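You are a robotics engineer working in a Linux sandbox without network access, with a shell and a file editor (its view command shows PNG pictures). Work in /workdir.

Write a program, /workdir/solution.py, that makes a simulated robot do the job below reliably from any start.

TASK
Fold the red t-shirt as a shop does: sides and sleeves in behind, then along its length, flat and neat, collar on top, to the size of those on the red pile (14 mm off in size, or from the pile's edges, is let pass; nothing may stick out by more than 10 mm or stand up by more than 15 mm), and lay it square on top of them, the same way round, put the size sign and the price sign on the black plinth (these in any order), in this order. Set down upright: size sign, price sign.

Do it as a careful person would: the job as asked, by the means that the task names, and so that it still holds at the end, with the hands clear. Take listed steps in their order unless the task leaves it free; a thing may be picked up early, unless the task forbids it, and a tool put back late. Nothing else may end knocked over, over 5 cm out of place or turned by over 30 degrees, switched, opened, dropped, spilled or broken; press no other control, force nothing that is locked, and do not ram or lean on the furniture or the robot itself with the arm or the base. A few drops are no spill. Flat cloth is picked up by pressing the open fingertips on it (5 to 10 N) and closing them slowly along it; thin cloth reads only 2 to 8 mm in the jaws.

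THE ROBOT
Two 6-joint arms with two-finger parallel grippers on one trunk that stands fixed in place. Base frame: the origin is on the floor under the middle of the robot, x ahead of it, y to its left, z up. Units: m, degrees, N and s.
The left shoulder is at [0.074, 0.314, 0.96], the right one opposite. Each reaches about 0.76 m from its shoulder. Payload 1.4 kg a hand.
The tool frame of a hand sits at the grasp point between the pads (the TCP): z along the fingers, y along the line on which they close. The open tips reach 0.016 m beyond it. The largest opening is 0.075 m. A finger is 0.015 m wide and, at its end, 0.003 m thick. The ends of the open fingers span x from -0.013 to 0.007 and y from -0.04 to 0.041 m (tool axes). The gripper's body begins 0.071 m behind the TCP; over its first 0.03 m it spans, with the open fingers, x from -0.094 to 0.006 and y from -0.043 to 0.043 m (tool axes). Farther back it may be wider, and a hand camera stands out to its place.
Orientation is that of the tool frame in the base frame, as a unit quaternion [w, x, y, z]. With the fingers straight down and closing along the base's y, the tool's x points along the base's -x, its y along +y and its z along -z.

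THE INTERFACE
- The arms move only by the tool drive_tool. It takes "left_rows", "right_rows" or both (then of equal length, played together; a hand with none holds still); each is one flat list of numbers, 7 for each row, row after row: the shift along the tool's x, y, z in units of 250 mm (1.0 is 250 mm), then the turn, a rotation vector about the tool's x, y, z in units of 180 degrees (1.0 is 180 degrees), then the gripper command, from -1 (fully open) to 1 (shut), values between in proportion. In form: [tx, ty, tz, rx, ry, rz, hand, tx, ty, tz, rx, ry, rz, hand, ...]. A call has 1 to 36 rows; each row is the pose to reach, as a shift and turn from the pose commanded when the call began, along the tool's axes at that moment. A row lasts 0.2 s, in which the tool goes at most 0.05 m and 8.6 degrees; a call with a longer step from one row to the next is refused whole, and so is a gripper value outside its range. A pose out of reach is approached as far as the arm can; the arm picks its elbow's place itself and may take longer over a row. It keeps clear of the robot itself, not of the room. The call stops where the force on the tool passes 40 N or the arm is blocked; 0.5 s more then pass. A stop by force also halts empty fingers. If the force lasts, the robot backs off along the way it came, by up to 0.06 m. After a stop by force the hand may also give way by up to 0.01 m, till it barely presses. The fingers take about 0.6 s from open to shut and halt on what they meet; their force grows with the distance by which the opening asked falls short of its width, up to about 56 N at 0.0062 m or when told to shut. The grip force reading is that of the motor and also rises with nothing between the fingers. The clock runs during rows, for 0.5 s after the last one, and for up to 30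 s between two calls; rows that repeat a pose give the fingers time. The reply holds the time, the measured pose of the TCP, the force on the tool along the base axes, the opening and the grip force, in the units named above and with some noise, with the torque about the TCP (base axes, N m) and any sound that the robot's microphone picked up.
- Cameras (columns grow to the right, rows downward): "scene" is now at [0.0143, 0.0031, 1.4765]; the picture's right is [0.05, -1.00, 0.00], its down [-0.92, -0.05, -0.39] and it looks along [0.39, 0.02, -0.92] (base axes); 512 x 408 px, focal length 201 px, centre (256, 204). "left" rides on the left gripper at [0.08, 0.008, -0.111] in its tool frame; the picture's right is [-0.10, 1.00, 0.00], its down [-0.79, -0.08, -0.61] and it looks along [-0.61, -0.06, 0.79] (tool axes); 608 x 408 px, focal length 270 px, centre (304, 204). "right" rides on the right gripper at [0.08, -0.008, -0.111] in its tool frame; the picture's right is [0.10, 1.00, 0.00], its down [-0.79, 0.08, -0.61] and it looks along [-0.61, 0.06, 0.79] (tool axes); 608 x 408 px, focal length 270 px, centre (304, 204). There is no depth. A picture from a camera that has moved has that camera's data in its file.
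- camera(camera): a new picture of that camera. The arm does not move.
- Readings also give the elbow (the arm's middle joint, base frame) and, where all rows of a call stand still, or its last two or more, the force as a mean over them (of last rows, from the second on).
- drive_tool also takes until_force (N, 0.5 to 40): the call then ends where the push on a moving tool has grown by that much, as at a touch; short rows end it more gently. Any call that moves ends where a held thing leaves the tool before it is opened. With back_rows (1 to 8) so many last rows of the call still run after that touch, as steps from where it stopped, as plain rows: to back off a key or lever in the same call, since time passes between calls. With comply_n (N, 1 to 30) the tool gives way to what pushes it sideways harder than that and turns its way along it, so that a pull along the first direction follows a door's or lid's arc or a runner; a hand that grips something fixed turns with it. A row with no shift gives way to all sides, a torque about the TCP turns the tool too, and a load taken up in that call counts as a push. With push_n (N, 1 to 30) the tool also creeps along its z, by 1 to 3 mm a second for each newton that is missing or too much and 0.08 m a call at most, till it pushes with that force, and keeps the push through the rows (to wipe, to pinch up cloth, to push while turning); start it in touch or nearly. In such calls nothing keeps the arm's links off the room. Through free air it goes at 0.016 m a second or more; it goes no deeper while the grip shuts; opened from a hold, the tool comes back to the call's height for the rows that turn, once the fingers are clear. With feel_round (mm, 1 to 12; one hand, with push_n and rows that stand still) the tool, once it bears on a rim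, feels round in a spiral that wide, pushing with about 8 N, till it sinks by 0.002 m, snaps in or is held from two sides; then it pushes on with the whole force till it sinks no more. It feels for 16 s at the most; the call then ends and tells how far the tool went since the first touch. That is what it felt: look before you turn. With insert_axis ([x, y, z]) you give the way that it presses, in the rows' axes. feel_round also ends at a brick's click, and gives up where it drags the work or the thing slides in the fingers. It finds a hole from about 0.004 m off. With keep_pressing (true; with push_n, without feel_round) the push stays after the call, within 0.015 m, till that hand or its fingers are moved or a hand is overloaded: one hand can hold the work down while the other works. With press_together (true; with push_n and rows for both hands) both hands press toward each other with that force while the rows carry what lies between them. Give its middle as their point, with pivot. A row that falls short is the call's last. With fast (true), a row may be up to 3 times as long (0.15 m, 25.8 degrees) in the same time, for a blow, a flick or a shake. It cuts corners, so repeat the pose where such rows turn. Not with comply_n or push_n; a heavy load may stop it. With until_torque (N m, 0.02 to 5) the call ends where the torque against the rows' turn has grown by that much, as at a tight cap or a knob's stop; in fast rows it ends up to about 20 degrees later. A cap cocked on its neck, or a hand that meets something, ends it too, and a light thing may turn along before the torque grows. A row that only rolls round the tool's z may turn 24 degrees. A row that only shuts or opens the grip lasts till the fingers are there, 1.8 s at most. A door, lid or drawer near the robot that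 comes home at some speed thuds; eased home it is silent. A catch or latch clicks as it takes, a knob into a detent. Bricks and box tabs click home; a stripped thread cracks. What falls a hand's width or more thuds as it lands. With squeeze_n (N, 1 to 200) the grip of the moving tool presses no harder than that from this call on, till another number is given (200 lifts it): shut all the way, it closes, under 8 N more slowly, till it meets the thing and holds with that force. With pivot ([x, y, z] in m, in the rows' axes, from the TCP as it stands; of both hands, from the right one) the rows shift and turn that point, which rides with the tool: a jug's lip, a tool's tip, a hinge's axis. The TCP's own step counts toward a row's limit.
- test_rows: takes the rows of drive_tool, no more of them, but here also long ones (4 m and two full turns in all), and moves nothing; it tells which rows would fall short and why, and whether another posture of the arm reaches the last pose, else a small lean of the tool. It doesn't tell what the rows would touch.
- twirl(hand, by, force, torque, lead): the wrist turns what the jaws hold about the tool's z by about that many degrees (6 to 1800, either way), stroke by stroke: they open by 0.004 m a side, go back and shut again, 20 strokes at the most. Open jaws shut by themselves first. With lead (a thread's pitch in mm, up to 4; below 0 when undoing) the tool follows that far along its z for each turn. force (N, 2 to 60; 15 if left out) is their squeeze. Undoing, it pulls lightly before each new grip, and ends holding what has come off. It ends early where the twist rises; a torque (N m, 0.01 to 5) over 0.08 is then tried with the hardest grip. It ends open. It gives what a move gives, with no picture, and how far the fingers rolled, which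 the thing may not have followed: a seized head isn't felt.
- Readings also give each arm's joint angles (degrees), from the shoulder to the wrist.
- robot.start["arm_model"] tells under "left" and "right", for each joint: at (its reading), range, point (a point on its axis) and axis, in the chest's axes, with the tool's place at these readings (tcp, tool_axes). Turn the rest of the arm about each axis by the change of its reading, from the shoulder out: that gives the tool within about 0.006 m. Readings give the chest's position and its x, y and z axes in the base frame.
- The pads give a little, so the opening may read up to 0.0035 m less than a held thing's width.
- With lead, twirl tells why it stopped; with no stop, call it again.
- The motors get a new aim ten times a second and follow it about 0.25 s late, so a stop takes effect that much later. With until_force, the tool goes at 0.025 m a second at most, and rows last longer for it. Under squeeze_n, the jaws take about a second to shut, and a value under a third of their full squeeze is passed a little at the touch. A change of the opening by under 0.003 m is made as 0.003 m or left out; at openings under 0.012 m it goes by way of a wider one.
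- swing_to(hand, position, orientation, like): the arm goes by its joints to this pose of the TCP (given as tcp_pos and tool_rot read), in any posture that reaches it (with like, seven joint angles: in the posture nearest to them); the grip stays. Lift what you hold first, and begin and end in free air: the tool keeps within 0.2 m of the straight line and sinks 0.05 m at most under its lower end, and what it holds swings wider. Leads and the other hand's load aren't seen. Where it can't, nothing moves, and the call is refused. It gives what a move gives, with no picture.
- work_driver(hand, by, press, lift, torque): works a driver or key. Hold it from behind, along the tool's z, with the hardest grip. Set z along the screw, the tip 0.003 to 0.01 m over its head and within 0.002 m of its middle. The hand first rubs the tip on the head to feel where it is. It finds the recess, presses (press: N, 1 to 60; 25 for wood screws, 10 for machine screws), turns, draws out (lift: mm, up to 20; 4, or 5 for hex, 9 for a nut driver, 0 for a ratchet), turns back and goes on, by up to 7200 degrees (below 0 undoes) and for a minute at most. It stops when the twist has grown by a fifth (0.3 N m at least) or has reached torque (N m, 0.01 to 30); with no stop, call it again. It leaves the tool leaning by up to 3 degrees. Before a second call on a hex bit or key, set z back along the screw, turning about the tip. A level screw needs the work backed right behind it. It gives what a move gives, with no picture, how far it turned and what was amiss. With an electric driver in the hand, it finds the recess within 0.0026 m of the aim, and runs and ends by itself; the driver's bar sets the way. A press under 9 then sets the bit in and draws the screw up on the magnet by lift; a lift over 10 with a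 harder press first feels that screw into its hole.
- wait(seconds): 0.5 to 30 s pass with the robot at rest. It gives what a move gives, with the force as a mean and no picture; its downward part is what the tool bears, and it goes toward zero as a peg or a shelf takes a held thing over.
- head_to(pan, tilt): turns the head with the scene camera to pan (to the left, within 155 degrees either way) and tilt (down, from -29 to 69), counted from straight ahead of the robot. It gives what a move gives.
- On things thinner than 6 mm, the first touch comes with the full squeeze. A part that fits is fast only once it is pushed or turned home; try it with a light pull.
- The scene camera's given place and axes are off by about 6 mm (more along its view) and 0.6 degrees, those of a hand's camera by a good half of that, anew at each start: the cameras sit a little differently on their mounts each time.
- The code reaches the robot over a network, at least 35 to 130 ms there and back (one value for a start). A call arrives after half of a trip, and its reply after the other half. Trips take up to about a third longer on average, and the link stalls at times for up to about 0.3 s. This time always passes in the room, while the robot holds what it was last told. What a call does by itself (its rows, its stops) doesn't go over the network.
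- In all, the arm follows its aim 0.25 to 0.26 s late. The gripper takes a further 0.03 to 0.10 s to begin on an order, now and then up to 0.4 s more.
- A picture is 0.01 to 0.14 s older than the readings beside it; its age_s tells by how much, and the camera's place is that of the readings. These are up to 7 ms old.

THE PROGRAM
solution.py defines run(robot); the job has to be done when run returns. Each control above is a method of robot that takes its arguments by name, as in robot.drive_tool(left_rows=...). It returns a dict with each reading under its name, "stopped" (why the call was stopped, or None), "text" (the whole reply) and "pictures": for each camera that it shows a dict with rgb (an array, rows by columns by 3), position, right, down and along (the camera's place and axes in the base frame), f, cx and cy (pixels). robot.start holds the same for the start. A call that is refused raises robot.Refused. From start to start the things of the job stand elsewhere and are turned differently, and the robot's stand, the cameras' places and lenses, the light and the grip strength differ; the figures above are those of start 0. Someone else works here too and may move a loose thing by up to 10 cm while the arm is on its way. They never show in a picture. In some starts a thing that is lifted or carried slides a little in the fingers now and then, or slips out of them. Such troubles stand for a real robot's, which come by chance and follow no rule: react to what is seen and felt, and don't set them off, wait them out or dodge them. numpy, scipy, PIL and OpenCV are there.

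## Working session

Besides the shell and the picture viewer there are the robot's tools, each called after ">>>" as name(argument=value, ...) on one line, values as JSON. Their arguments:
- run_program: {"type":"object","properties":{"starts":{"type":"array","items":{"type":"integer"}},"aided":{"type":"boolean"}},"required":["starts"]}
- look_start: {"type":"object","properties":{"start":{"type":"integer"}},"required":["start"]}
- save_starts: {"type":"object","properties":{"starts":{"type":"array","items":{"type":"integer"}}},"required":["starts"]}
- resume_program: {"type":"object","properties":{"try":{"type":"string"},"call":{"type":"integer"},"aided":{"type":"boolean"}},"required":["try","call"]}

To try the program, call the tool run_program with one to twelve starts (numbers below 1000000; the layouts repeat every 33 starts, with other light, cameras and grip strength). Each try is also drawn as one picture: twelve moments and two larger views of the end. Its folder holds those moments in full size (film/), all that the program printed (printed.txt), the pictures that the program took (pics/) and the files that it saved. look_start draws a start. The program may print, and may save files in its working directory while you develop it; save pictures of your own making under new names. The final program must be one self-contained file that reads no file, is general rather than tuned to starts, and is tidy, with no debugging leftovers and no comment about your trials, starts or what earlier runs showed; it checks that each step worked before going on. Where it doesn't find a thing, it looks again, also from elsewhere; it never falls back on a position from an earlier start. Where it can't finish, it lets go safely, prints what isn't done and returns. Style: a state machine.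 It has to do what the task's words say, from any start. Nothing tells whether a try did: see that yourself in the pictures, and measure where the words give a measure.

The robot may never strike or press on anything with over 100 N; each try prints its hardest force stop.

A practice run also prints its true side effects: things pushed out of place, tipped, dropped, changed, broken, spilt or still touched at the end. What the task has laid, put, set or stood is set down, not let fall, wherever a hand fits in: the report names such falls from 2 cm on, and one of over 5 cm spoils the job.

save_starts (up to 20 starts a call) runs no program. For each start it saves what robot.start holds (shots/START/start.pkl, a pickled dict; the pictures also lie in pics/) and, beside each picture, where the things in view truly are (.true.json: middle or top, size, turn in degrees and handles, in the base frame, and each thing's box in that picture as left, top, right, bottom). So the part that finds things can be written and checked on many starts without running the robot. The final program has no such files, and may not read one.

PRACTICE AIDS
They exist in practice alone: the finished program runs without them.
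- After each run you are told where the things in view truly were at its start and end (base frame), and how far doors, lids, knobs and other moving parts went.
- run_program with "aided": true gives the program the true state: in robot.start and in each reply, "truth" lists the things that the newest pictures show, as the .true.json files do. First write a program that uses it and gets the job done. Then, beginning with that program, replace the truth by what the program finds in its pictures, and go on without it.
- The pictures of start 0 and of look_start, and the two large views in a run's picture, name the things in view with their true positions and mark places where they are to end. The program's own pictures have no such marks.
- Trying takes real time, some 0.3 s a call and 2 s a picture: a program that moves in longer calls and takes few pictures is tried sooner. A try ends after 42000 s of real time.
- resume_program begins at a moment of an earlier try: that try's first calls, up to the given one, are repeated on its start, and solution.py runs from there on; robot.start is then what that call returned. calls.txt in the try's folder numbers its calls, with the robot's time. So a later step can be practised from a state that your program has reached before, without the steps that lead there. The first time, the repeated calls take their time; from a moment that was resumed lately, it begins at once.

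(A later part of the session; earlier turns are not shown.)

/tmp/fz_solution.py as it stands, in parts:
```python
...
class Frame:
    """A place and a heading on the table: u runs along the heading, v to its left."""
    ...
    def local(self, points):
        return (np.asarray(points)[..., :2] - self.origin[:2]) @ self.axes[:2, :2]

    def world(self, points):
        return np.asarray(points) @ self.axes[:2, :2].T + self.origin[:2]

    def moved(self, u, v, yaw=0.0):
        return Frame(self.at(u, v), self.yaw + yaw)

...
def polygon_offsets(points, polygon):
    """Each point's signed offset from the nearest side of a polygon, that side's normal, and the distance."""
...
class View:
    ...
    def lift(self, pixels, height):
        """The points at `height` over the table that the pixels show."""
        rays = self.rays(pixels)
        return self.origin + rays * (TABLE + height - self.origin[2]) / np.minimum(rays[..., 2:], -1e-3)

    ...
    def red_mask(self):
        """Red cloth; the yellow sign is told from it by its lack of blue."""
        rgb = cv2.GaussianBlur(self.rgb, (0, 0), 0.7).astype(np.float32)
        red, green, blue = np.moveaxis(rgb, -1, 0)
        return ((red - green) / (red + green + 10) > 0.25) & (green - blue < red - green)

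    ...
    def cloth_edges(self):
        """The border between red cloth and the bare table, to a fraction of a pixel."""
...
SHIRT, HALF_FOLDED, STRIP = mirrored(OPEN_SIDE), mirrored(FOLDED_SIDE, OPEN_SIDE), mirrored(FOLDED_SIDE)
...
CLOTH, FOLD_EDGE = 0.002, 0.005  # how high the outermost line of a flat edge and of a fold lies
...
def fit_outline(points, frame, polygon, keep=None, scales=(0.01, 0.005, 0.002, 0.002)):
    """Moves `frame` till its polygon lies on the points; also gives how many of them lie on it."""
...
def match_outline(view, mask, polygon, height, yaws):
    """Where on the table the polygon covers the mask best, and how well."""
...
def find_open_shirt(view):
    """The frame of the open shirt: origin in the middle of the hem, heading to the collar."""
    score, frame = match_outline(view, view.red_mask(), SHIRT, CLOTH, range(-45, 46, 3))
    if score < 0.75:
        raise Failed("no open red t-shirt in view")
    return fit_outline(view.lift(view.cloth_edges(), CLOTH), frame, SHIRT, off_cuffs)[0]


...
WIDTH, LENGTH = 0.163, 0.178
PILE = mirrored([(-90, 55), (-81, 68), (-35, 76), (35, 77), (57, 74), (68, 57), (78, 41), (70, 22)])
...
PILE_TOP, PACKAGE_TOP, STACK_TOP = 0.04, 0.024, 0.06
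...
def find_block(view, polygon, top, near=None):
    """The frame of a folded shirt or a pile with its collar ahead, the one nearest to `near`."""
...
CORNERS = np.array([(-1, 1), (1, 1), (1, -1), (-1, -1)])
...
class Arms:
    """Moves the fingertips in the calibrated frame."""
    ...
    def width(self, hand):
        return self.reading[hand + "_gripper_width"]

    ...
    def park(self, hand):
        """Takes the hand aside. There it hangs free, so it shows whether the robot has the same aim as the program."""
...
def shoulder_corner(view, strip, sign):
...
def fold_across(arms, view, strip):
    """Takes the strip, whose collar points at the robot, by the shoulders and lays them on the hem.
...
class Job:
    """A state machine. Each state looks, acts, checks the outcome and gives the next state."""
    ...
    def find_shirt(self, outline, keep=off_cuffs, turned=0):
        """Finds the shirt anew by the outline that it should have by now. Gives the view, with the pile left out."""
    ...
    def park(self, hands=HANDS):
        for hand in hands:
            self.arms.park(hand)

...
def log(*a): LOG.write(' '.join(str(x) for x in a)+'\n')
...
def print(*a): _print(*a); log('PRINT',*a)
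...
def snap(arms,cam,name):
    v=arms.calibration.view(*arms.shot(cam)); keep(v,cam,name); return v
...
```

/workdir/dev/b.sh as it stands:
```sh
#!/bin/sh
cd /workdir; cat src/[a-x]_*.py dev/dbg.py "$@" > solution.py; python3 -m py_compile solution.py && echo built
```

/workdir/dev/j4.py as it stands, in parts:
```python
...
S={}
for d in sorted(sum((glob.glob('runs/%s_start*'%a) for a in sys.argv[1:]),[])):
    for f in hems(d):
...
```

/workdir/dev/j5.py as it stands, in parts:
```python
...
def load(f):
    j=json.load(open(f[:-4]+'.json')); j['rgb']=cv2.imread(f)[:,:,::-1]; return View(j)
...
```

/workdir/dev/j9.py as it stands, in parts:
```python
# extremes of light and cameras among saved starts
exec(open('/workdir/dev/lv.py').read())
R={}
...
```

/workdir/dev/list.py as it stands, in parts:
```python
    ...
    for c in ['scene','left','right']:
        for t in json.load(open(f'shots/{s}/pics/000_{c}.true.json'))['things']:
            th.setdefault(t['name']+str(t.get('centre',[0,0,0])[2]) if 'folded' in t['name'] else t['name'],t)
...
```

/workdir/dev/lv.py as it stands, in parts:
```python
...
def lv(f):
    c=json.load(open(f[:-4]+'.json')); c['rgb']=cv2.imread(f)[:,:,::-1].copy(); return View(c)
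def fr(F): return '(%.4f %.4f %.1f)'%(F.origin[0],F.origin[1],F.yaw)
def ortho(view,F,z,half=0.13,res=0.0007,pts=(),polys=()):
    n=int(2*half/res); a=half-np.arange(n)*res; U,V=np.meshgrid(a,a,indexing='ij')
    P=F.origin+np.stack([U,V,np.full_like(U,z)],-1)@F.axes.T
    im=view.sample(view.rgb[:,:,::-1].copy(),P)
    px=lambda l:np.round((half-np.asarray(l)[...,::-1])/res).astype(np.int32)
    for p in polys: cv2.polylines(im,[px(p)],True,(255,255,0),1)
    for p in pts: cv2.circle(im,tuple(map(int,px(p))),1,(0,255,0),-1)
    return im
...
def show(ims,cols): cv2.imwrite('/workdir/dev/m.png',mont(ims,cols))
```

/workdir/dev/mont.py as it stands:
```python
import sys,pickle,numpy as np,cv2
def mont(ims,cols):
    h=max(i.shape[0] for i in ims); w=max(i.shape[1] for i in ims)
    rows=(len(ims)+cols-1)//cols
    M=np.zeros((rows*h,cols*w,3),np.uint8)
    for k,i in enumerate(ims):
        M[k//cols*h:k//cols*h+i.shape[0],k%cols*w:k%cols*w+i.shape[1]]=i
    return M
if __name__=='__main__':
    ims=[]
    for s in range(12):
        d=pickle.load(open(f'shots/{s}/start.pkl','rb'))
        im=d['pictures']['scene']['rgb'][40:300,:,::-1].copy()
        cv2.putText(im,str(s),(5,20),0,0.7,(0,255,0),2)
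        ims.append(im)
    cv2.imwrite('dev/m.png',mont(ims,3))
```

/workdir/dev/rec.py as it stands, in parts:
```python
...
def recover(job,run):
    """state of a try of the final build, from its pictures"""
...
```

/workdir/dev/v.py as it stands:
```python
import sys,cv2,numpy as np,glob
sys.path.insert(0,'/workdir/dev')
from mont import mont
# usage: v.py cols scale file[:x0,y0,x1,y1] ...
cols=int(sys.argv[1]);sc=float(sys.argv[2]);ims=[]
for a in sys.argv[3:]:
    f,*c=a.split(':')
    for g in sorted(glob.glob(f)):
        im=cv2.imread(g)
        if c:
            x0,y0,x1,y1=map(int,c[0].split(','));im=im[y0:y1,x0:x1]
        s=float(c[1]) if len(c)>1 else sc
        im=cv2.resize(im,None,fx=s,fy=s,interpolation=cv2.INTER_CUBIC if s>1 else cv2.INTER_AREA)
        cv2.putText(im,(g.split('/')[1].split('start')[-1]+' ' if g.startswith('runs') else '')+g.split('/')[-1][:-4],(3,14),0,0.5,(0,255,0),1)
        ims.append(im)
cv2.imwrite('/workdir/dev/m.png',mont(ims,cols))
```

View /workdir/runs/090_start20121/film.png

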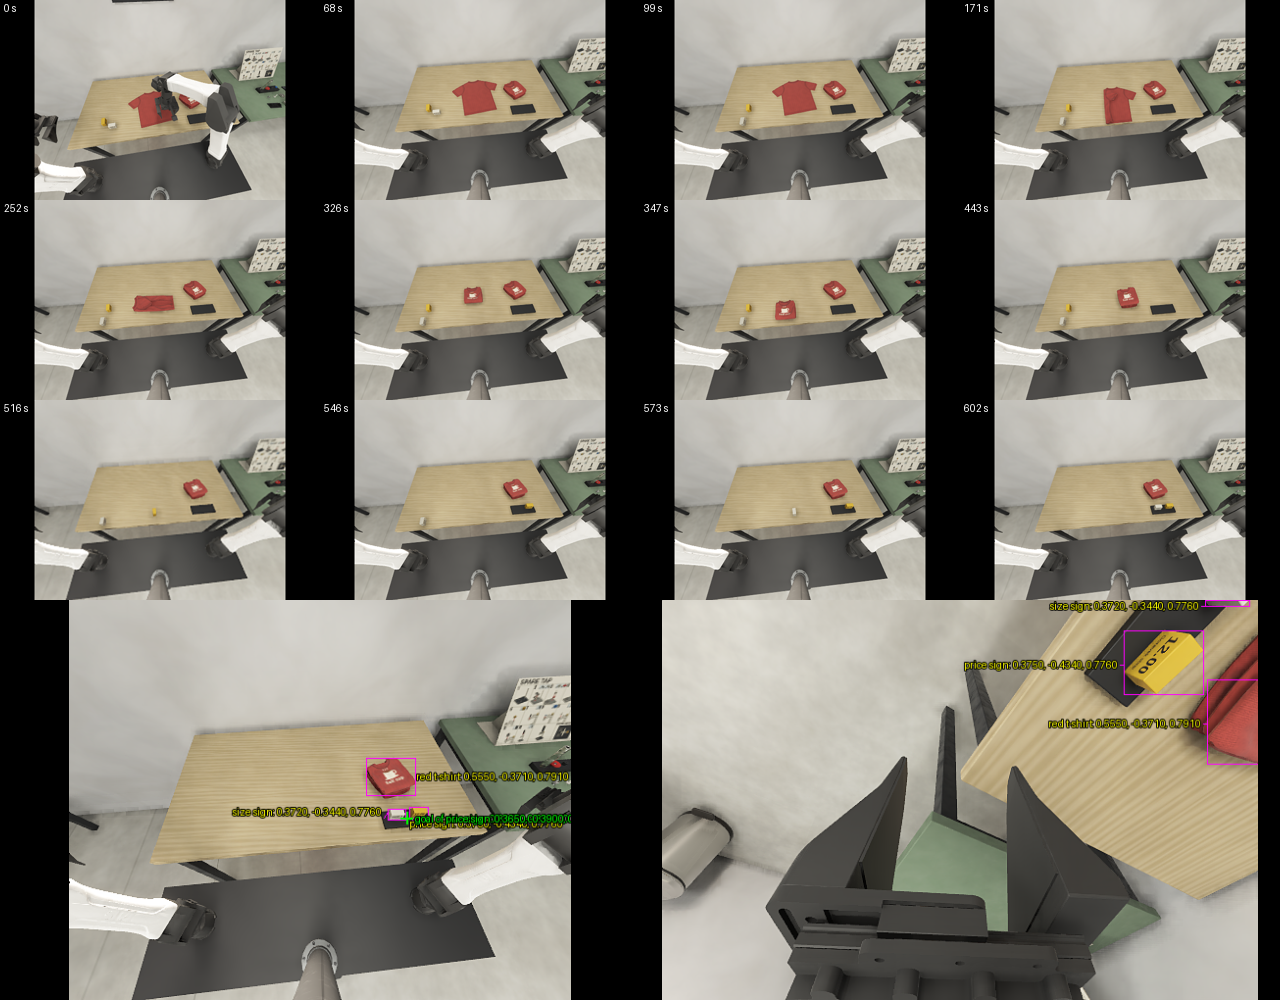

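```bash
cd /workdir && cat dev/rec.py dev/e34.py dev/e35.py dev/lv.py dev/pc.py; sed -n 80,140p dev/dbg.py
```

```text
def load_view(f):
    j=json.load(open(f[:-4]+'.json')); j['rgb']=cv2.imread(f)[:,:,::-1]; return View(j)
def recover(job,run):
    """state of a try of the final build, from its pictures"""
    a=job.arms; fs=sorted(glob.glob('/workdir/runs/%s_start%d/pics/*.png'%(run,number())))[3:]
    mounts={}
    for h in HANDS:
        _,v,(p,R)=a.shot(h); mounts[h]=(R.T@(v.origin-p),R.T@v.axes)
    shots=[]
    for f in fs[1:18]:
        cam=f.split('_')[-1][:-4]; v=load_view(f)
        if cam=='scene': shots.append((cam,v,None))
        else:
            R=v.axes@mounts[cam][1].T; shots.append((cam,v,(v.origin-R@mounts[cam][0],R)))
    job.shirt,sh=a.calibration.fit(shots,find_open_shirt(shots[0][1])); log('shares',sh.round(2),'open',fr(job.shirt))
    v=a.calibration.view('scene',load_view(fs[18]),None)
    job.table=find_table(v); xs=np.arange(0.1,0.6,0.002); job.edge=xs[np.argmax(inside(np.column_stack([xs,0*xs]),job.table)>0)]
    job.plinth=find_plinth(v,job.table); job.pile=find_block(v.without(job.shirt,SHIRT,CLOTH),PILE,PILE_TOP); job.choose_spot(); job.home=job.pile
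    job.open=job.shirt
HEM0={10032:((0.392,-0.109),(0.387,0.16)),10003:((0.374,-0.135),(0.358,0.134)),10030:((0.32,-0.097),(0.335,0.172))}
def tr(job,tag,P):
    off=job.open.origin[:2]-np.mean(HEM0[number()],0)
    t=TRUTH['red t-shirt']; L=lambda p:(P.local(np.array(p)[...,:2]+off)*1000).round().ravel()
    log('RES',tag,'mid',L(t['centre']),'neck',L(t['neck']),'top',t['top_z'],'hem',L(t['own_corners'][:2]),[round(c[2]*1000-740) for c in t['own_corners'][:2]])
def run(robot):
    job=Job(robot); recover(job,'071'); arms=job.arms; job.park()
    job.shirt=job.meeting(); job.pile=Frame((0.55,-0.12),4); job.find_pile(PACKAGE*1.05,PACKAGE_TOP); job.find_package(); P=job.shirt
    tr(job,'start',P)
    exec(open('/workdir/dev/par').read(),globals(),locals())
def run(robot):
    job=Job(robot); recover(job,'071'); arms=job.arms; job.park()
    job.pile=job.find(lambda view: find_block(view, PILE, STACK_TOP, job.pile)); job.to_do=[SIGNS]
    exec(open('/workdir/dev/par').read(),globals(),locals())
import json,glob,os,sys
src=''.join(open(f).read() for f in sorted(glob.glob('/workdir/src/[a-x]_*.py')))
exec(src)
np.set_printoptions(precision=4,suppress=True,linewidth=170)
def lv(f):
    c=json.load(open(f[:-4]+'.json')); c['rgb']=cv2.imread(f)[:,:,::-1].copy(); return View(c)
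def fr(F): return '(%.4f %.4f %.1f)'%(F.origin[0],F.origin[1],F.yaw)
def ortho(view,F,z,half=0.13,res=0.0007,pts=(),polys=()):
    n=int(2*half/res); a=half-np.arange(n)*res; U,V=np.meshgrid(a,a,indexing='ij')
    P=F.origin+np.stack([U,V,np.full_like(U,z)],-1)@F.axes.T
    im=view.sample(view.rgb[:,:,::-1].copy(),P)
    px=lambda l:np.round((half-np.asarray(l)[...,::-1])/res).astype(np.int32)
    for p in polys: cv2.polylines(im,[px(p)],True,(255,255,0),1)
    for p in pts: cv2.circle(im,tuple(map(int,px(p))),1,(0,255,0),-1)
    return im
sys.path.insert(0,'/workdir/dev')
from mont import mont
def show(ims,cols): cv2.imwrite('/workdir/dev/m.png',mont(ims,cols))
# picture number -> call number
import sys,glob
d=glob.glob('/workdir/runs/'+sys.argv[1])[0]
c=[l.split() for l in open(d+'/calls.txt') if l.split()[-1]=='camera']
p=[f.split('/')[-1][:-4] for f in sorted(glob.glob(d+'/pics/*.png'))][3:]
print(len(c),len(p),' '.join('%s=%s'%(b,a[0]) for a,b in zip(c,p) if int(b[:3])>=int(sys.argv[2]) and int(b[:3])<=int(sys.argv[3])))
    if isinstance(x,Frame): return dict(F=[*x.origin[:2],x.yaw])
    if isinstance(x,np.ndarray): return dict(A=x.tolist())
    if isinstance(x,dict): return dict(D={k:enc(v) for k,v in x.items()})
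    if isinstance(x,(list,tuple)): return [enc(v) for v in x]
    return x.item() if isinstance(x,np.generic) else x
def dec(x):
    if isinstance(x,list): return [dec(v) for v in x]
    if isinstance(x,dict): return Frame(x['F'][:2],x['F'][2]) if 'F' in x else np.array(x['A']) if 'A' in x else {k:dec(v) for k,v in x['D'].items()}
    return x
SAVED=[]; BEFORE={}; STOP=[None]; FIRST=[None]
class Stop(Exception): pass
def traced(name,f):
    def g(self):
        if FIRST[0]: first=FIRST.pop(); FIRST.append(None); return getattr(self,first)
        STATE[0]=name; a=self.arms
        SAVED.append(dict(t=LT[0],call=NC[0],state=name,job={k:enc(v) for k,v in self.__dict__.items() if k not in('robot','arms','visits','troubles')},cal=enc(a.calibration.__dict__),aim=enc(a.aim),opening=a.opening)); json.dump(SAVED,open('states.json','w'))
        log('STATE',name,'call',NC[0],'t',LT[0],'shirt',self.shirt and fr(self.shirt),'pile',self.pile and fr(self.pile))
        if name in BEFORE: BEFORE[name](self)
        if STOP[0]==name: raise Stop()
        try: return f(self)
        except Failed: log(traceback.format_exc(limit=-3)); raise
        finally: truths(name)
    g.__name__=name; return g
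_src=open('/workdir/src/g_job.py').read()
import re as _re
for _n in _re.findall(r'def (\w+)\(self\):',_src[_src.index('--- states'):]):
    if not _n.startswith('find_'): setattr(Job,_n,traced(_n,getattr(Job,_n)))
_fs=Job.find_shirt
def _find_shirt(self,*a,**k):
    v=_fs(self,*a,**k); log('  found',fr(self.shirt)); profile(v,self.shirt,STATE[0]); return v
Job.find_shirt=_find_shirt
_fp=Job.find_package
def _find_package(self):
    want=self.shirt; v=_fp(self); l=self.shirt.local(block_edges(v,self.shirt,PACKAGE,0.024)); log('  package',fr(self.shirt),'want',fr(want),'size',(np.ptp(l,axis=0)*1000).round()); return v
Job.find_package=_find_package
_fsl=find_sleeve
def find_sleeve(view,shirt,sign):
    f=_fsl(view,shirt,sign); log('  sleeve swing %.1f'%(sign*(f.yaw-shirt.yaw))); return f
_ls=Job.locate_sign
def _locate(self,view,name):
    b=_ls(self,view,name); t=TRUTH.get(name); log('  sign',name,fr(b.frame),b.base,t and (((b.frame.origin-t['centre'])[:2]*1000).round(),round(wrap(b.frame.yaw-t['yaw'],180)))); return b
Job.locate_sign=_locate
_ms=move_sign
def move_sign(arms,sign,grip,goal,route):
    log('  MOVE',grip.hand,'heading',grip.heading,'tilt',grip.tilt,fr(sign.frame),'->',fr(goal.frame),len(route)); return _ms(arms,sign,grip,goal,route)
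_sc=sign_contrast
def sign_contrast(*a):
    c=_sc(*a); log('  CONTRAST %.3f'%c); return c
_pp=plan_push
def plan_push(pile,goal,stances,blocks):
    push,(h,o,p)=r=_pp(pile,goal,stances,blocks); truths('fetch_pile'); log('  PUSH',h,'open %.0f'%(o*1000),'z',p[2][1][:,2].round(2),fr(push.start),'->',fr(push.end),'goal',fr(goal),'offset %.0f'%(push.offset*1000)); return r
def setup(job): pass
def run(robot):
    job=Job(robot); t=robot.start['t']
    if t>1:
        for f in sorted(glob.glob('/workdir/runs/*_start%d/states.json'%number()),reverse=True):
            s=[s for s in json.load(open(f)) if abs(s['t']-t)<0.06]
            if s: break
        s=s[0]; log('resumed',f,s['state']); job.__dict__.update({k:dec(v) for k,v in s['job'].items()}); job.arms.calibration.__dict__.update(dec(s['cal']))
        job.arms.aim={h:tuple(p) for h,p in dec(s['aim']).items()}; job.arms.opening=s['opening']; FIRST[0]=s['state']; NC[0]=s['call']+1
    setup(job)
```

```bash
cd /workdir && cat > dev/k1.py <<'EOF'
# ortho views of the laid shirt in unaided runs, with the pile's nominal box: k1.py RUN
exec(open('/workdir/dev/lv.py').read())
ims=[]
for d in sorted(sum((glob.glob('runs/%s_start*'%a) for a in sys.argv[1:]),[])):
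    fs=sorted(glob.glob(d+'/pics/*.png'))
    k=[i for i in range(len(fs)-2) if 'left' in fs[i] and 'right' in fs[i+1] and 'scene' in fs[i+2] and i>20]
    if not k: continue
    before=[f for f in fs[:k[-1]] if 'scene' in f][-1]; after=lv(fs[k[-1]+2])
    v0=lv(fs[4]); sh=find_open_shirt(v0)
    # scale from the open shirt
    best=min((np.minimum(np.abs(polygon_offsets(fit_outline(v0.lift(v0.cloth_edges(),CLOTH+dz),sh,SHIRT,off_cuffs)[0].local(v0.lift(v0.cloth_edges(),CLOTH+dz)),SHIRT)[2]),0.004).mean(),dz) for dz in np.arange(-0.03,0.031,0.002))
    vb=lv(before)
    for v in (vb,after): v.origin[2]-=best[1]
    P=find_block(vb,PILE,PILE_TOP,Frame((0.52,-0.13),4))
    l=P.local(after.lift(after.cloth_edges(),0.055))*1000; l=l[np.abs(l).max(1)<140]
    far=[l[(l[:,1]*s>15)&(l[:,1]*s<80),0].max() for s in (1,-1)]
    right=np.percentile(l[(l[:,1]<-50)&(np.abs(l[:,0])<70),1],5)
    im=ortho(after,P,0.055,half=0.125,res=0.0008,polys=[CORNERS*(LENGTH,WIDTH)/2])
    cv2.putText(im,d.split('start')[-1],(3,14),0,0.5,(0,90,0),1); ims.append(im)
    print(d.split('start')[-1],'dz %.0f'%(best[1]*1000),'far L %.0f R %.0f'%tuple(far),'right %.0f'%right)
show(ims,6)
EOF
python3 dev/k1.py 089 090
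```

```text
3003 dz 16 far L 77 R 83 right -81
3011 dz 6 far L 89 R 86 right -78
3042 dz -12 far L 79 R 79 right -80
3052 dz 6 far L 80 R 72 right -79
3059 dz 10 far L 75 R 65 right -74
3063 dz 10 far L 78 R 88 right -83
3080 dz 0 far L 77 R 79 right -84
3107 dz -2 far L 86 R 80 right -82
3127 dz 4 far L 80 R 79 right -83
3133 dz -12 far L 76 R 77 right -79
3139 dz -6 far L 72 R 71 right -82
3155 dz 8 far L 88 R 77 right -79
20100 dz -8 far L 88 R 79 right -87
20103 dz 6 far L 74 R 77 right -81
20106 dz 8 far L 74 R 82 right -87
20109 dz 6 far L 79 R 78 right -82
20112 dz 0 far L 78 R 81 right -79
20115 dz 2 far L 78 R 76 right -80
20118 dz -10 far L 75 R 72 right -83
20121 dz 0 far L 74 R 78 right -79
20124 dz 0 far L 81 R 80 right -85Traceback (most recent call last):
  File "/workdir/dev/k1.py", line 14, in <module>
    P=find_block(vb,PILE,PILE_TOP,Frame((0.52,-0.13),4))
  File "<string>", line 418, in find_block
Failed: no folded red t-shirt in view
```

View /workdir/dev/m.png

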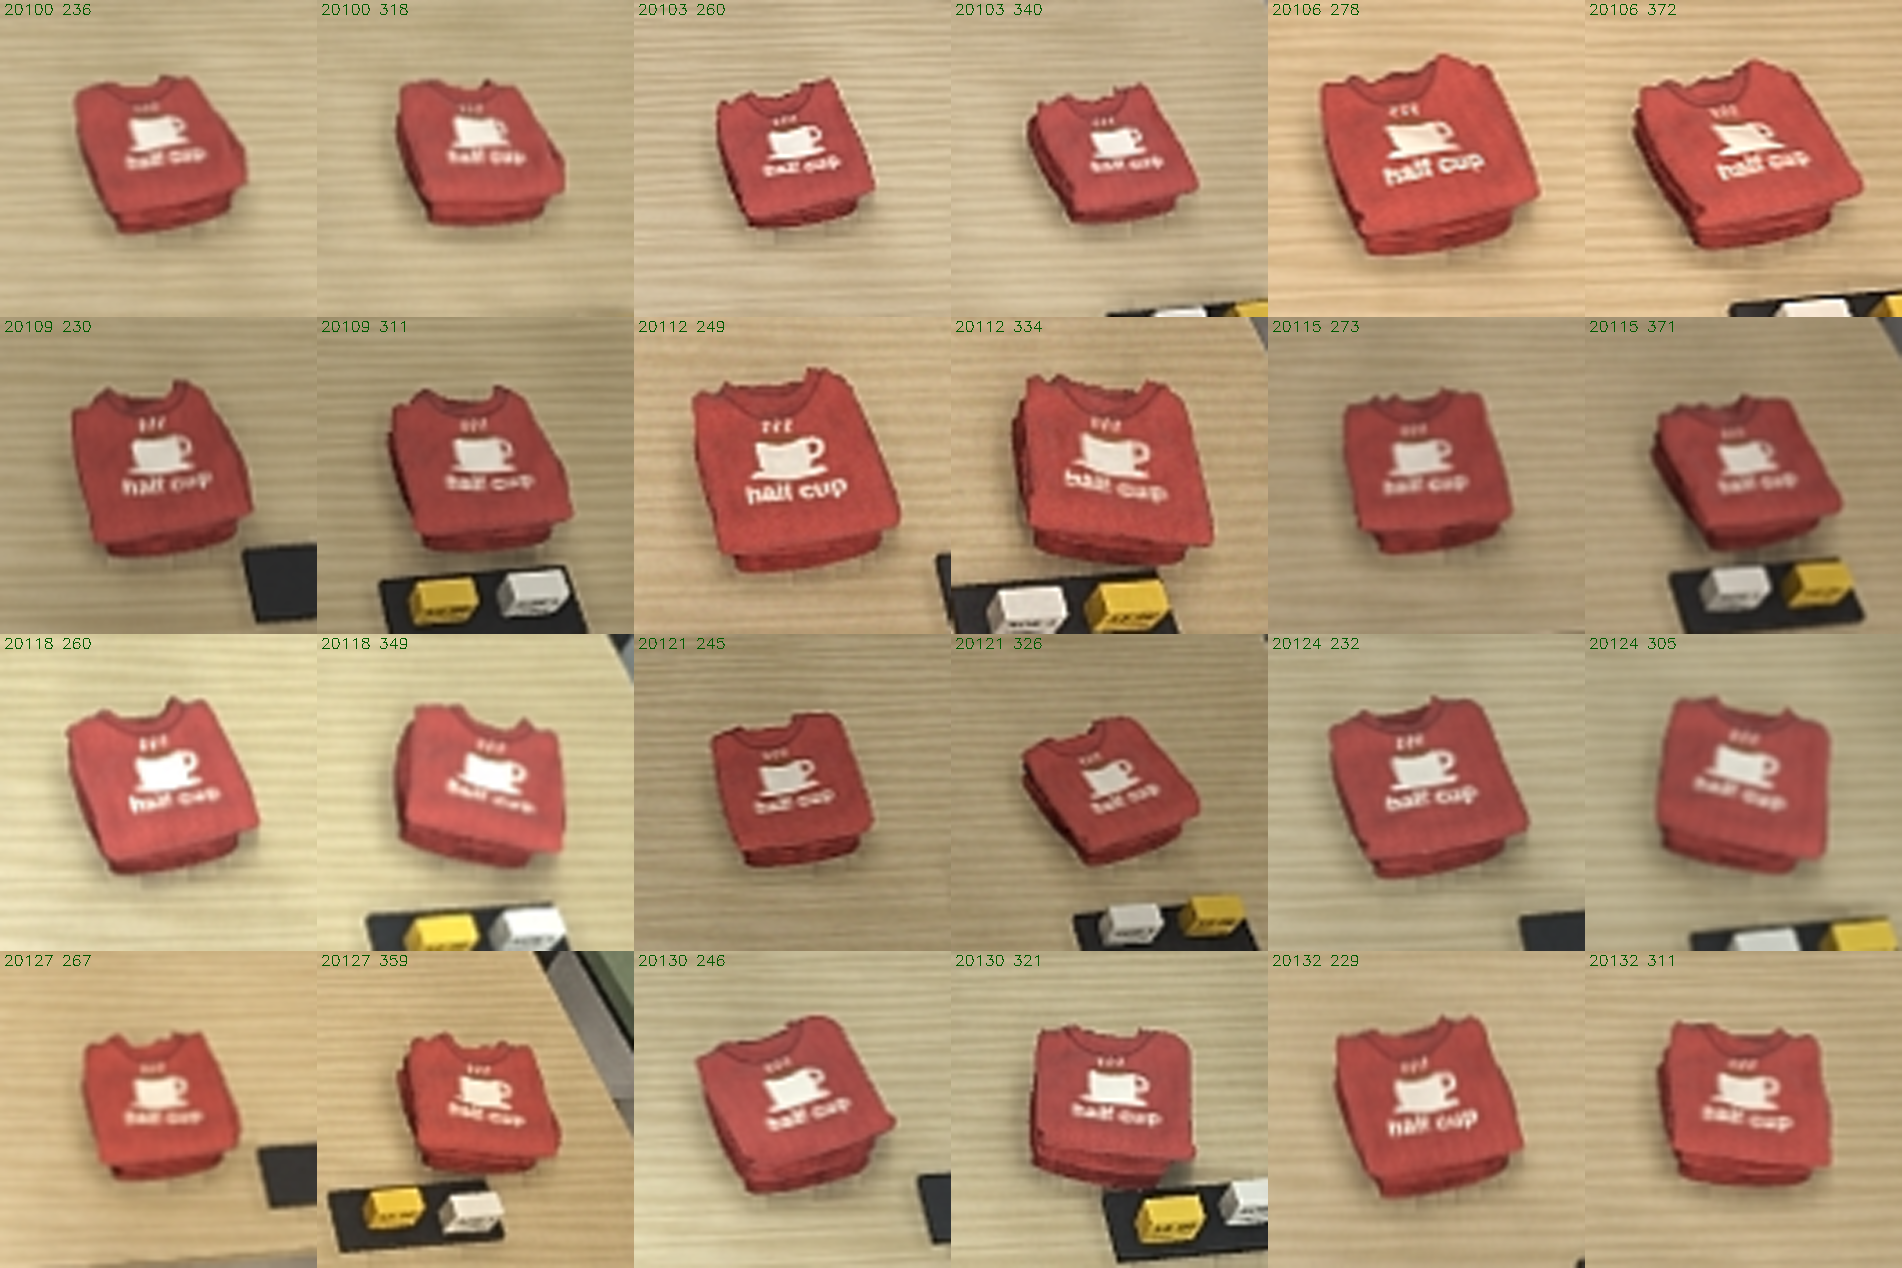

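```bash
cd /workdir && sed -i 's/P=find_block(vb,PILE/P=find_block(vb.without(Frame((0.41,0.075),0),PACKAGE*1.1,PACKAGE_TOP),PILE/' dev/k1.py && python3 dev/k1.py 089 090 | tail -3
```

```text
20127 dz 2 far L 84 R 73 right -86
20130 dz 20 far L 74 R 85 right -86
20132 dz 20 far L 78 R 74 right -82
```

View /workdir/dev/m.png

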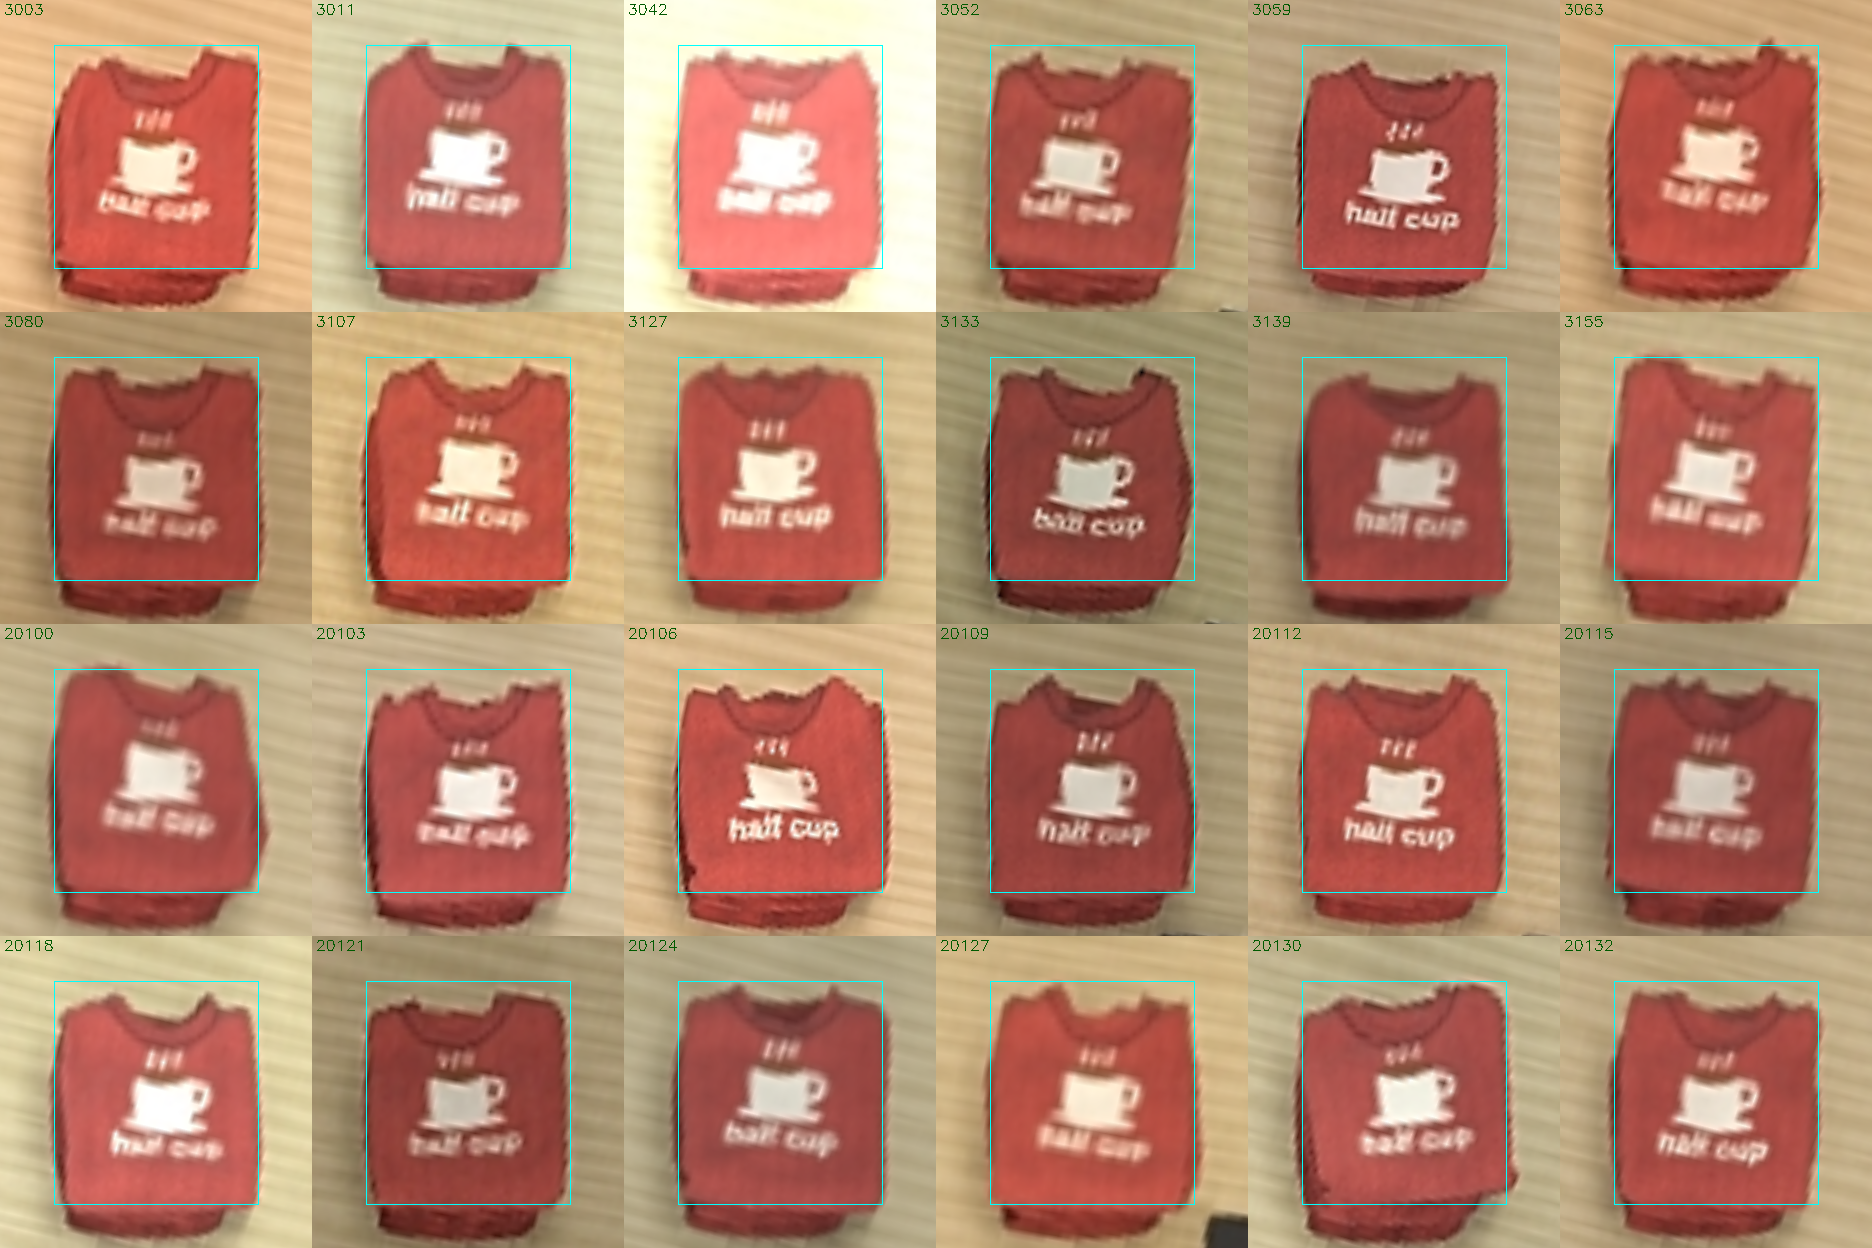

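```bash
cd /workdir && cat > dev/k2.py <<'EOF'
exec(open('/workdir/dev/lv.py').read())
c=[]
for f in glob.glob('shots/3*/pics/000_right.true.json')+glob.glob('runs/08[89]_start*/pics/*_right.true.json'):
    T=json.load(open(f))['things']
    for t in T:
        if 'folded' in t['name'] and t['centre'][2]>0.76:
            b=t['box']
            if b[0]>5 and b[1]>5 and b[2]<600 and b[3]<330: c.append(((b[2]-b[0])*(b[3]-b[1]),f,t))
c.sort(key=lambda x:-x[0]); print(len(c),c[0]); ims=[]
for a,f,t in c[:8]:
    im=cv2.imread(f.replace('.true.json','.png')); b=t['box']; p=cv2.getRectSubPix(im,(230,200),((b[0]+b[2])/2,(b[1]+b[3])/2)); ims.append(cv2.resize(p,None,fx=2,fy=2,interpolation=cv2.INTER_CUBIC))
show(ims,4)
EOF
python3 dev/k2.py
```

```text
88 (29058, 'shots/3128/pics/000_right.true.json', {'name': 'folded red t-shirt', 'centre': [0.443, -0.471, 0.77], 'size': [0.163, 0.178, 0.02], 'yaw': -123.0, 'tilt': 0, 'foot_top_z': [0.76, 0.78], 'box': [22, 30, 189, 204]})
```

View /workdir/dev/m.png

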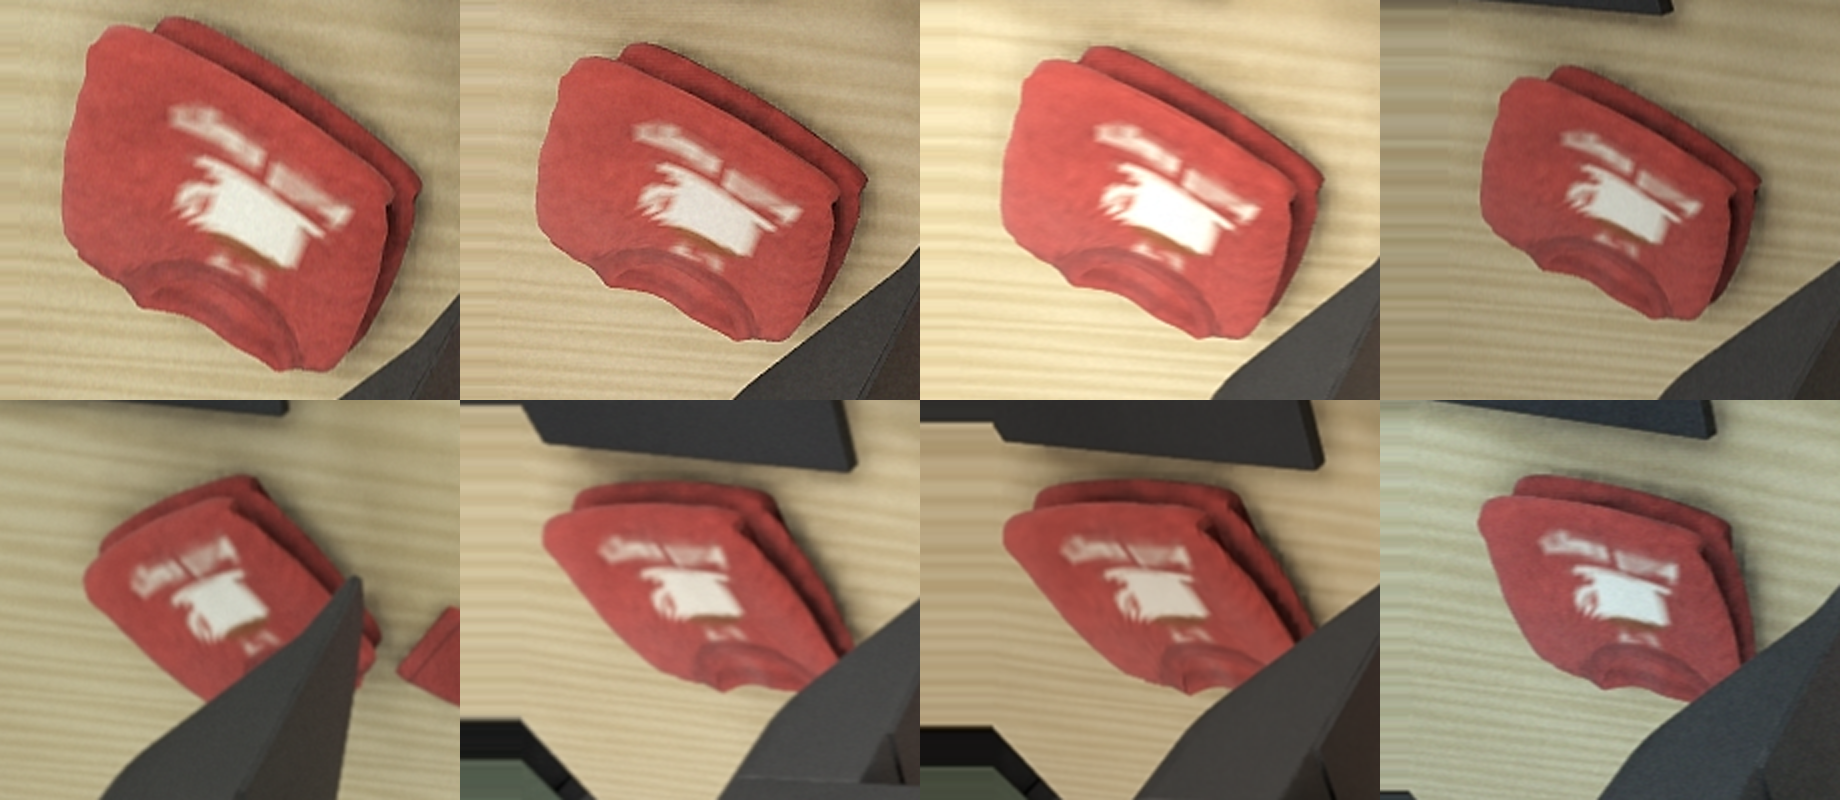

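```bash
cd /workdir && python3 dev/pc.py 090_start20106 150 380; head -3 runs/090_start20106/calls.txt; for d in runs/089_start* runs/070_start*; do awk '/STATE fold_length/{f=1} /STATE line_up/{f=0} f' $d/log.txt | grep -E "n=6 " | head -2 | sed -E 's/.* ([lr]) n=.*tip=(\[[^]]*\]).* w=([0-9.]+) .*/\1 \2 \3/' | tr '\n' ' '; echo ${d: -4}; done
```

```text
81 81 150_scene=124 151_scene=125 164_scene=136 176_scene=147 177_scene=148 193_scene=162 209_scene=176 225_scene=190 233_scene=198 234_scene=199 235_scene=200 242_scene=207 249_scene=214 250_scene=215 258_left=223 259_right=224 278_scene=241 279_scene=242 286_scene=249 293_scene=256 294_scene=257 295_scene=258 297_left=260 299_left=262 312_scene=274 313_scene=275 315_right=277 317_right=279 326_right=288 328_scene=290 329_scene=291 331_left=293 333_left=295 340_scene=302 341_scene=303 343_left=305 345_left=307 355_scene=317 356_scene=318 358_right=320 360_right=322 369_right=331 371_scene=333 372_scene=334
1 1.1 s wait
2 4.0 s drive_tool
3 7.6 s drive_tool
l [372.9  77.    3.8] 3.4 r [376.7 -29.5   4.2] 3.8 3003
l [369.6  63.5   4.1] 3.7 r [364.  -42.8   3.4] 3.7 3011
l [303.3  57.5   3. ] 3.2 r [302.3 -41.6   4.3] 4.1 3042
l [376.2  63.3   4. ] 2.0 r [373.6 -39.3   4.4] 3.6 3052
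l [309.7  65.9   2.5] 1.8 r [296.3 -37.2   4.6] 3.0 3059
l [313.7  76.6   3.9] 2.9 r [301.8 -26.6   3.3] 3.8 3063
l [336.7  66.8   4.5] 2.3 r [334.  -35.    3.6] 4.1 3080
l [337.9  66.9   6.1] 3.1 r [329.8 -45.7   5. ] 4.0 3107
l [305.4  60.7   4. ] 3.8 r [303.6 -42.5   5.8] 3.7 3127
l [348.6  53.9   6. ] 3.2 r [339.3 -45.    6. ] 3.2 3133
l [335.   85.9   4.3] 3.4 r [322.5 -15.7   5.1] 3.8 3139
l [374.4  59.8   4.3] 3.1 r [370.1 -39.1   4.9] 3.9 3155
l [374.8  72.3   4.9] 3.2 r [374.7 -30.5   4.4] 3.6 2310
l [340.1  85.3   4.6] 1.5 r [323.8 -19.2   4.7] 3.7 2314
l [367.3  64.7   4.4] 3.1 r [362.5 -37.4   3. ] 4.0 2318
l [378.7  59.5   4.6] 2.2 r [368.4 -35.7   4.6] 2.8 2323
l [323.5  61.1   3.5] 4.1 r [319.6 -43.9   6.8] 4.3 2324
l [375.5  61.    3.5] 3.4 r [377.3 -44.5   4. ] 3.6 2330
l [333.8  64.1   3.8] 2.5 r [326.3 -40.8   5.1] 3.4 2331
l [311.2  61.8   3.9] 3.6 r [297.9 -38.2   5.9] 3.1 2332
l [335.6  65.9   4.6] 2.7 r [330.  -43.8   5.5] 4.1 2334
l [303.2  60.7   2.5] 3.2 r [301.  -39.3   5.7] 3.9 2335
l [345.5  58.3   3.9] 2.7 r [343.9 -50.1   4.2] 3.7 2338
l [338.9  48.3   4.1] 3.2 r [345.6 -54.1   4.8] 3.8 2341
```

```bash
cd /workdir && cat > dev/k3.py <<'EOF'
exec(open('/workdir/dev/lv.py').read())
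ims=[]
for f in sys.argv[1:]:
    v=lv(f)
    sc,F=match_outline(v,v.red_mask(),STRIP,CLOTH,range(160,200,3)); F=fit_outline(v.lift(v.cloth_edges(),0.003),F,STRIP,off_lower_sides)[0]
    M=F.moved(0.26,0,180); pts=[M.local(shoulder_corner(v,F,s)) for s in (1,-1)]
    im=ortho(v,M,0.005,half=0.14,res=0.0007,pts=pts,polys=[M.local(F.world(STRIP))]); ims.append(im); print(fr(F),[F.local(M.world(p)).round(3) for p in pts])
show(ims,4)
EOF
ls runs/090_start20106/pics | grep png | sed -n 30,60p | tr '\n' ' '; python3 dev/k3.py runs/090_start20106/pics/{151,164,177}_scene.png $(ls runs/089_start3059/v*fold_length_s.png runs/089_start3052/v*fold_length_s.png runs/070_start2314/v*fold_length_s.png runs/089_start3011/v*fold_length_s.png runs/070_start2324/v*fold_length_s.png)
```

```text
072_scene.png 073_scene.png 074_scene.png 089_scene.png 090_scene.png 105_scene.png 106_scene.png 122_scene.png 123_scene.png 135_scene.png 136_scene.png 150_scene.png 151_scene.png 164_scene.png 176_scene.png 177_scene.png 193_scene.png 209_scene.png 225_scene.png 233_scene.png 234_scene.png 235_scene.png 242_scene.png 249_scene.png 250_scene.png 258_left.png 259_right.png 278_scene.png 279_scene.png 286_scene.png 293_scene.png (0.6217 -0.0006 178.6) [array([0.338, 0.068]), array([ 0.343, -0.069])]Traceback (most recent call last):
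  File "/workdir/dev/k3.py", line 6, in <module>
    M=F.moved(0.26,0,180); pts=[M.local(shoulder_corner(v,F,s)) for s in (1,-1)]
                                        ~~~~~~~~~~~~~~~^^^^^^^
  File "<string>", line 1021, in shoulder_corner
Failed: a shoulder of the t-shirt is hidden
```

```bash
cd /workdir && python3 dev/v.py 5 1 $(for k in 122 135 150 164 176 193 209 225 233 250; do echo runs/090_start20106/pics/${k}_scene.png:150,120,330,290:2; done)
```

```text
(no output)
```

View /workdir/dev/m.png

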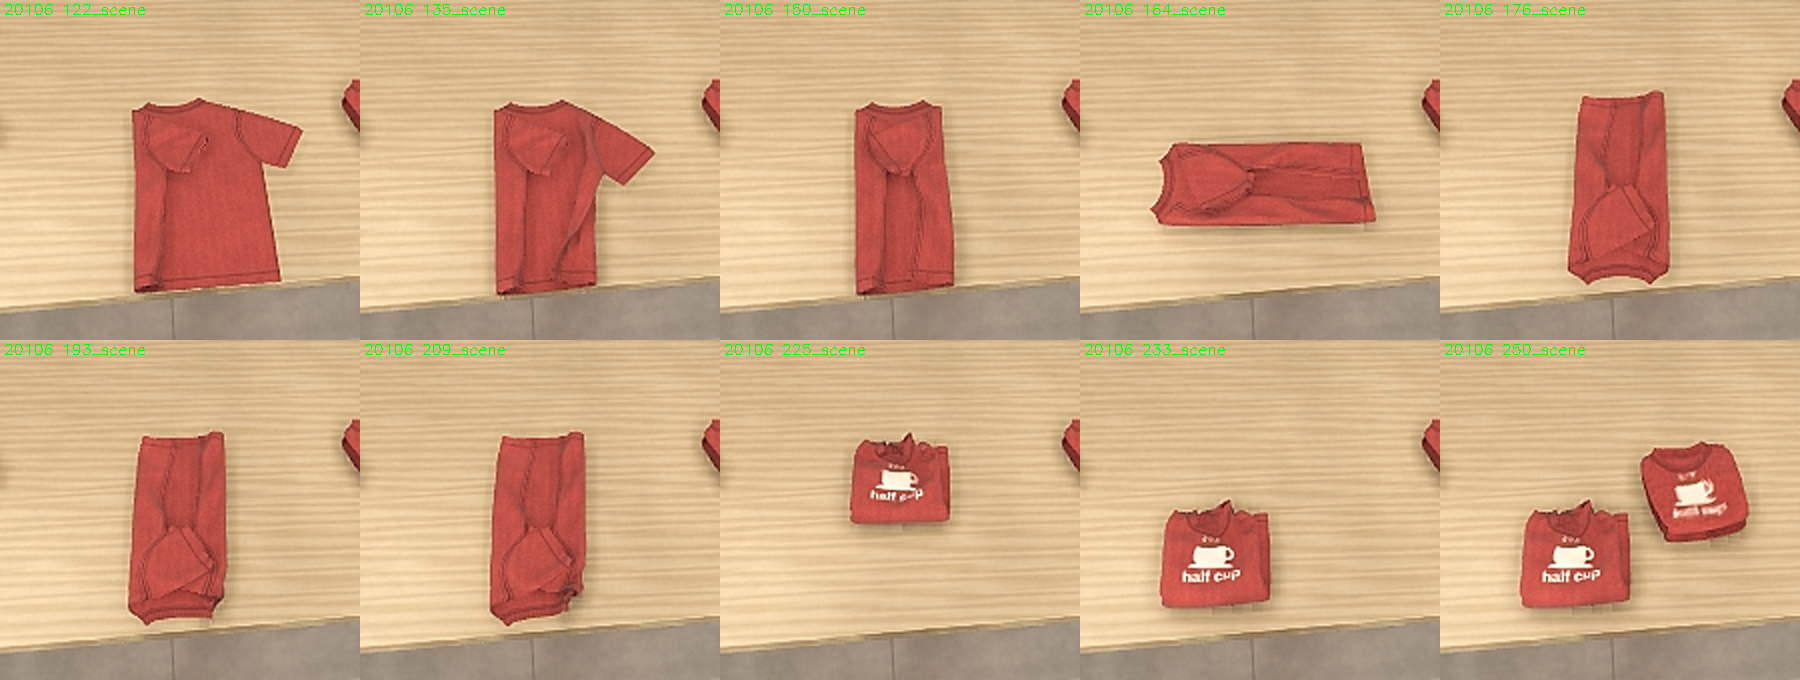

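```bash
cd /workdir && cat > dev/e37.py <<'EOF'
def run(robot):
    job=Job(robot); recover(job,'090'); arms=job.arms; job.park()
    job.shirt=Frame((0.62,0),178); job.sides=[]
    exec(open('/workdir/dev/par').read(),globals(),locals())
EOF
cat > dev/par <<'EOF'
view=job.find_shirt(STRIP,off_lower_sides)
for s in (1,-1): log('corner',shoulder_corner(view,job.shirt,s))
def bd(self,hands,force,_b=Arms.bear_down):
    _b(self,hands,force)
    for h in hands: snap(self,h,'down')
Arms.bear_down=bd
def hold(arms,hands):
    for h in hands: snap(arms,h,'shut')
    log('W',[arms.width(h) for h in hands]); return False
globals()['holding']=hold
try: fold_across(arms,view,job.shirt)
except Failed as e: pass
EOF
dev/b.sh dev/rec.py dev/e37.py
```

```text
built
```

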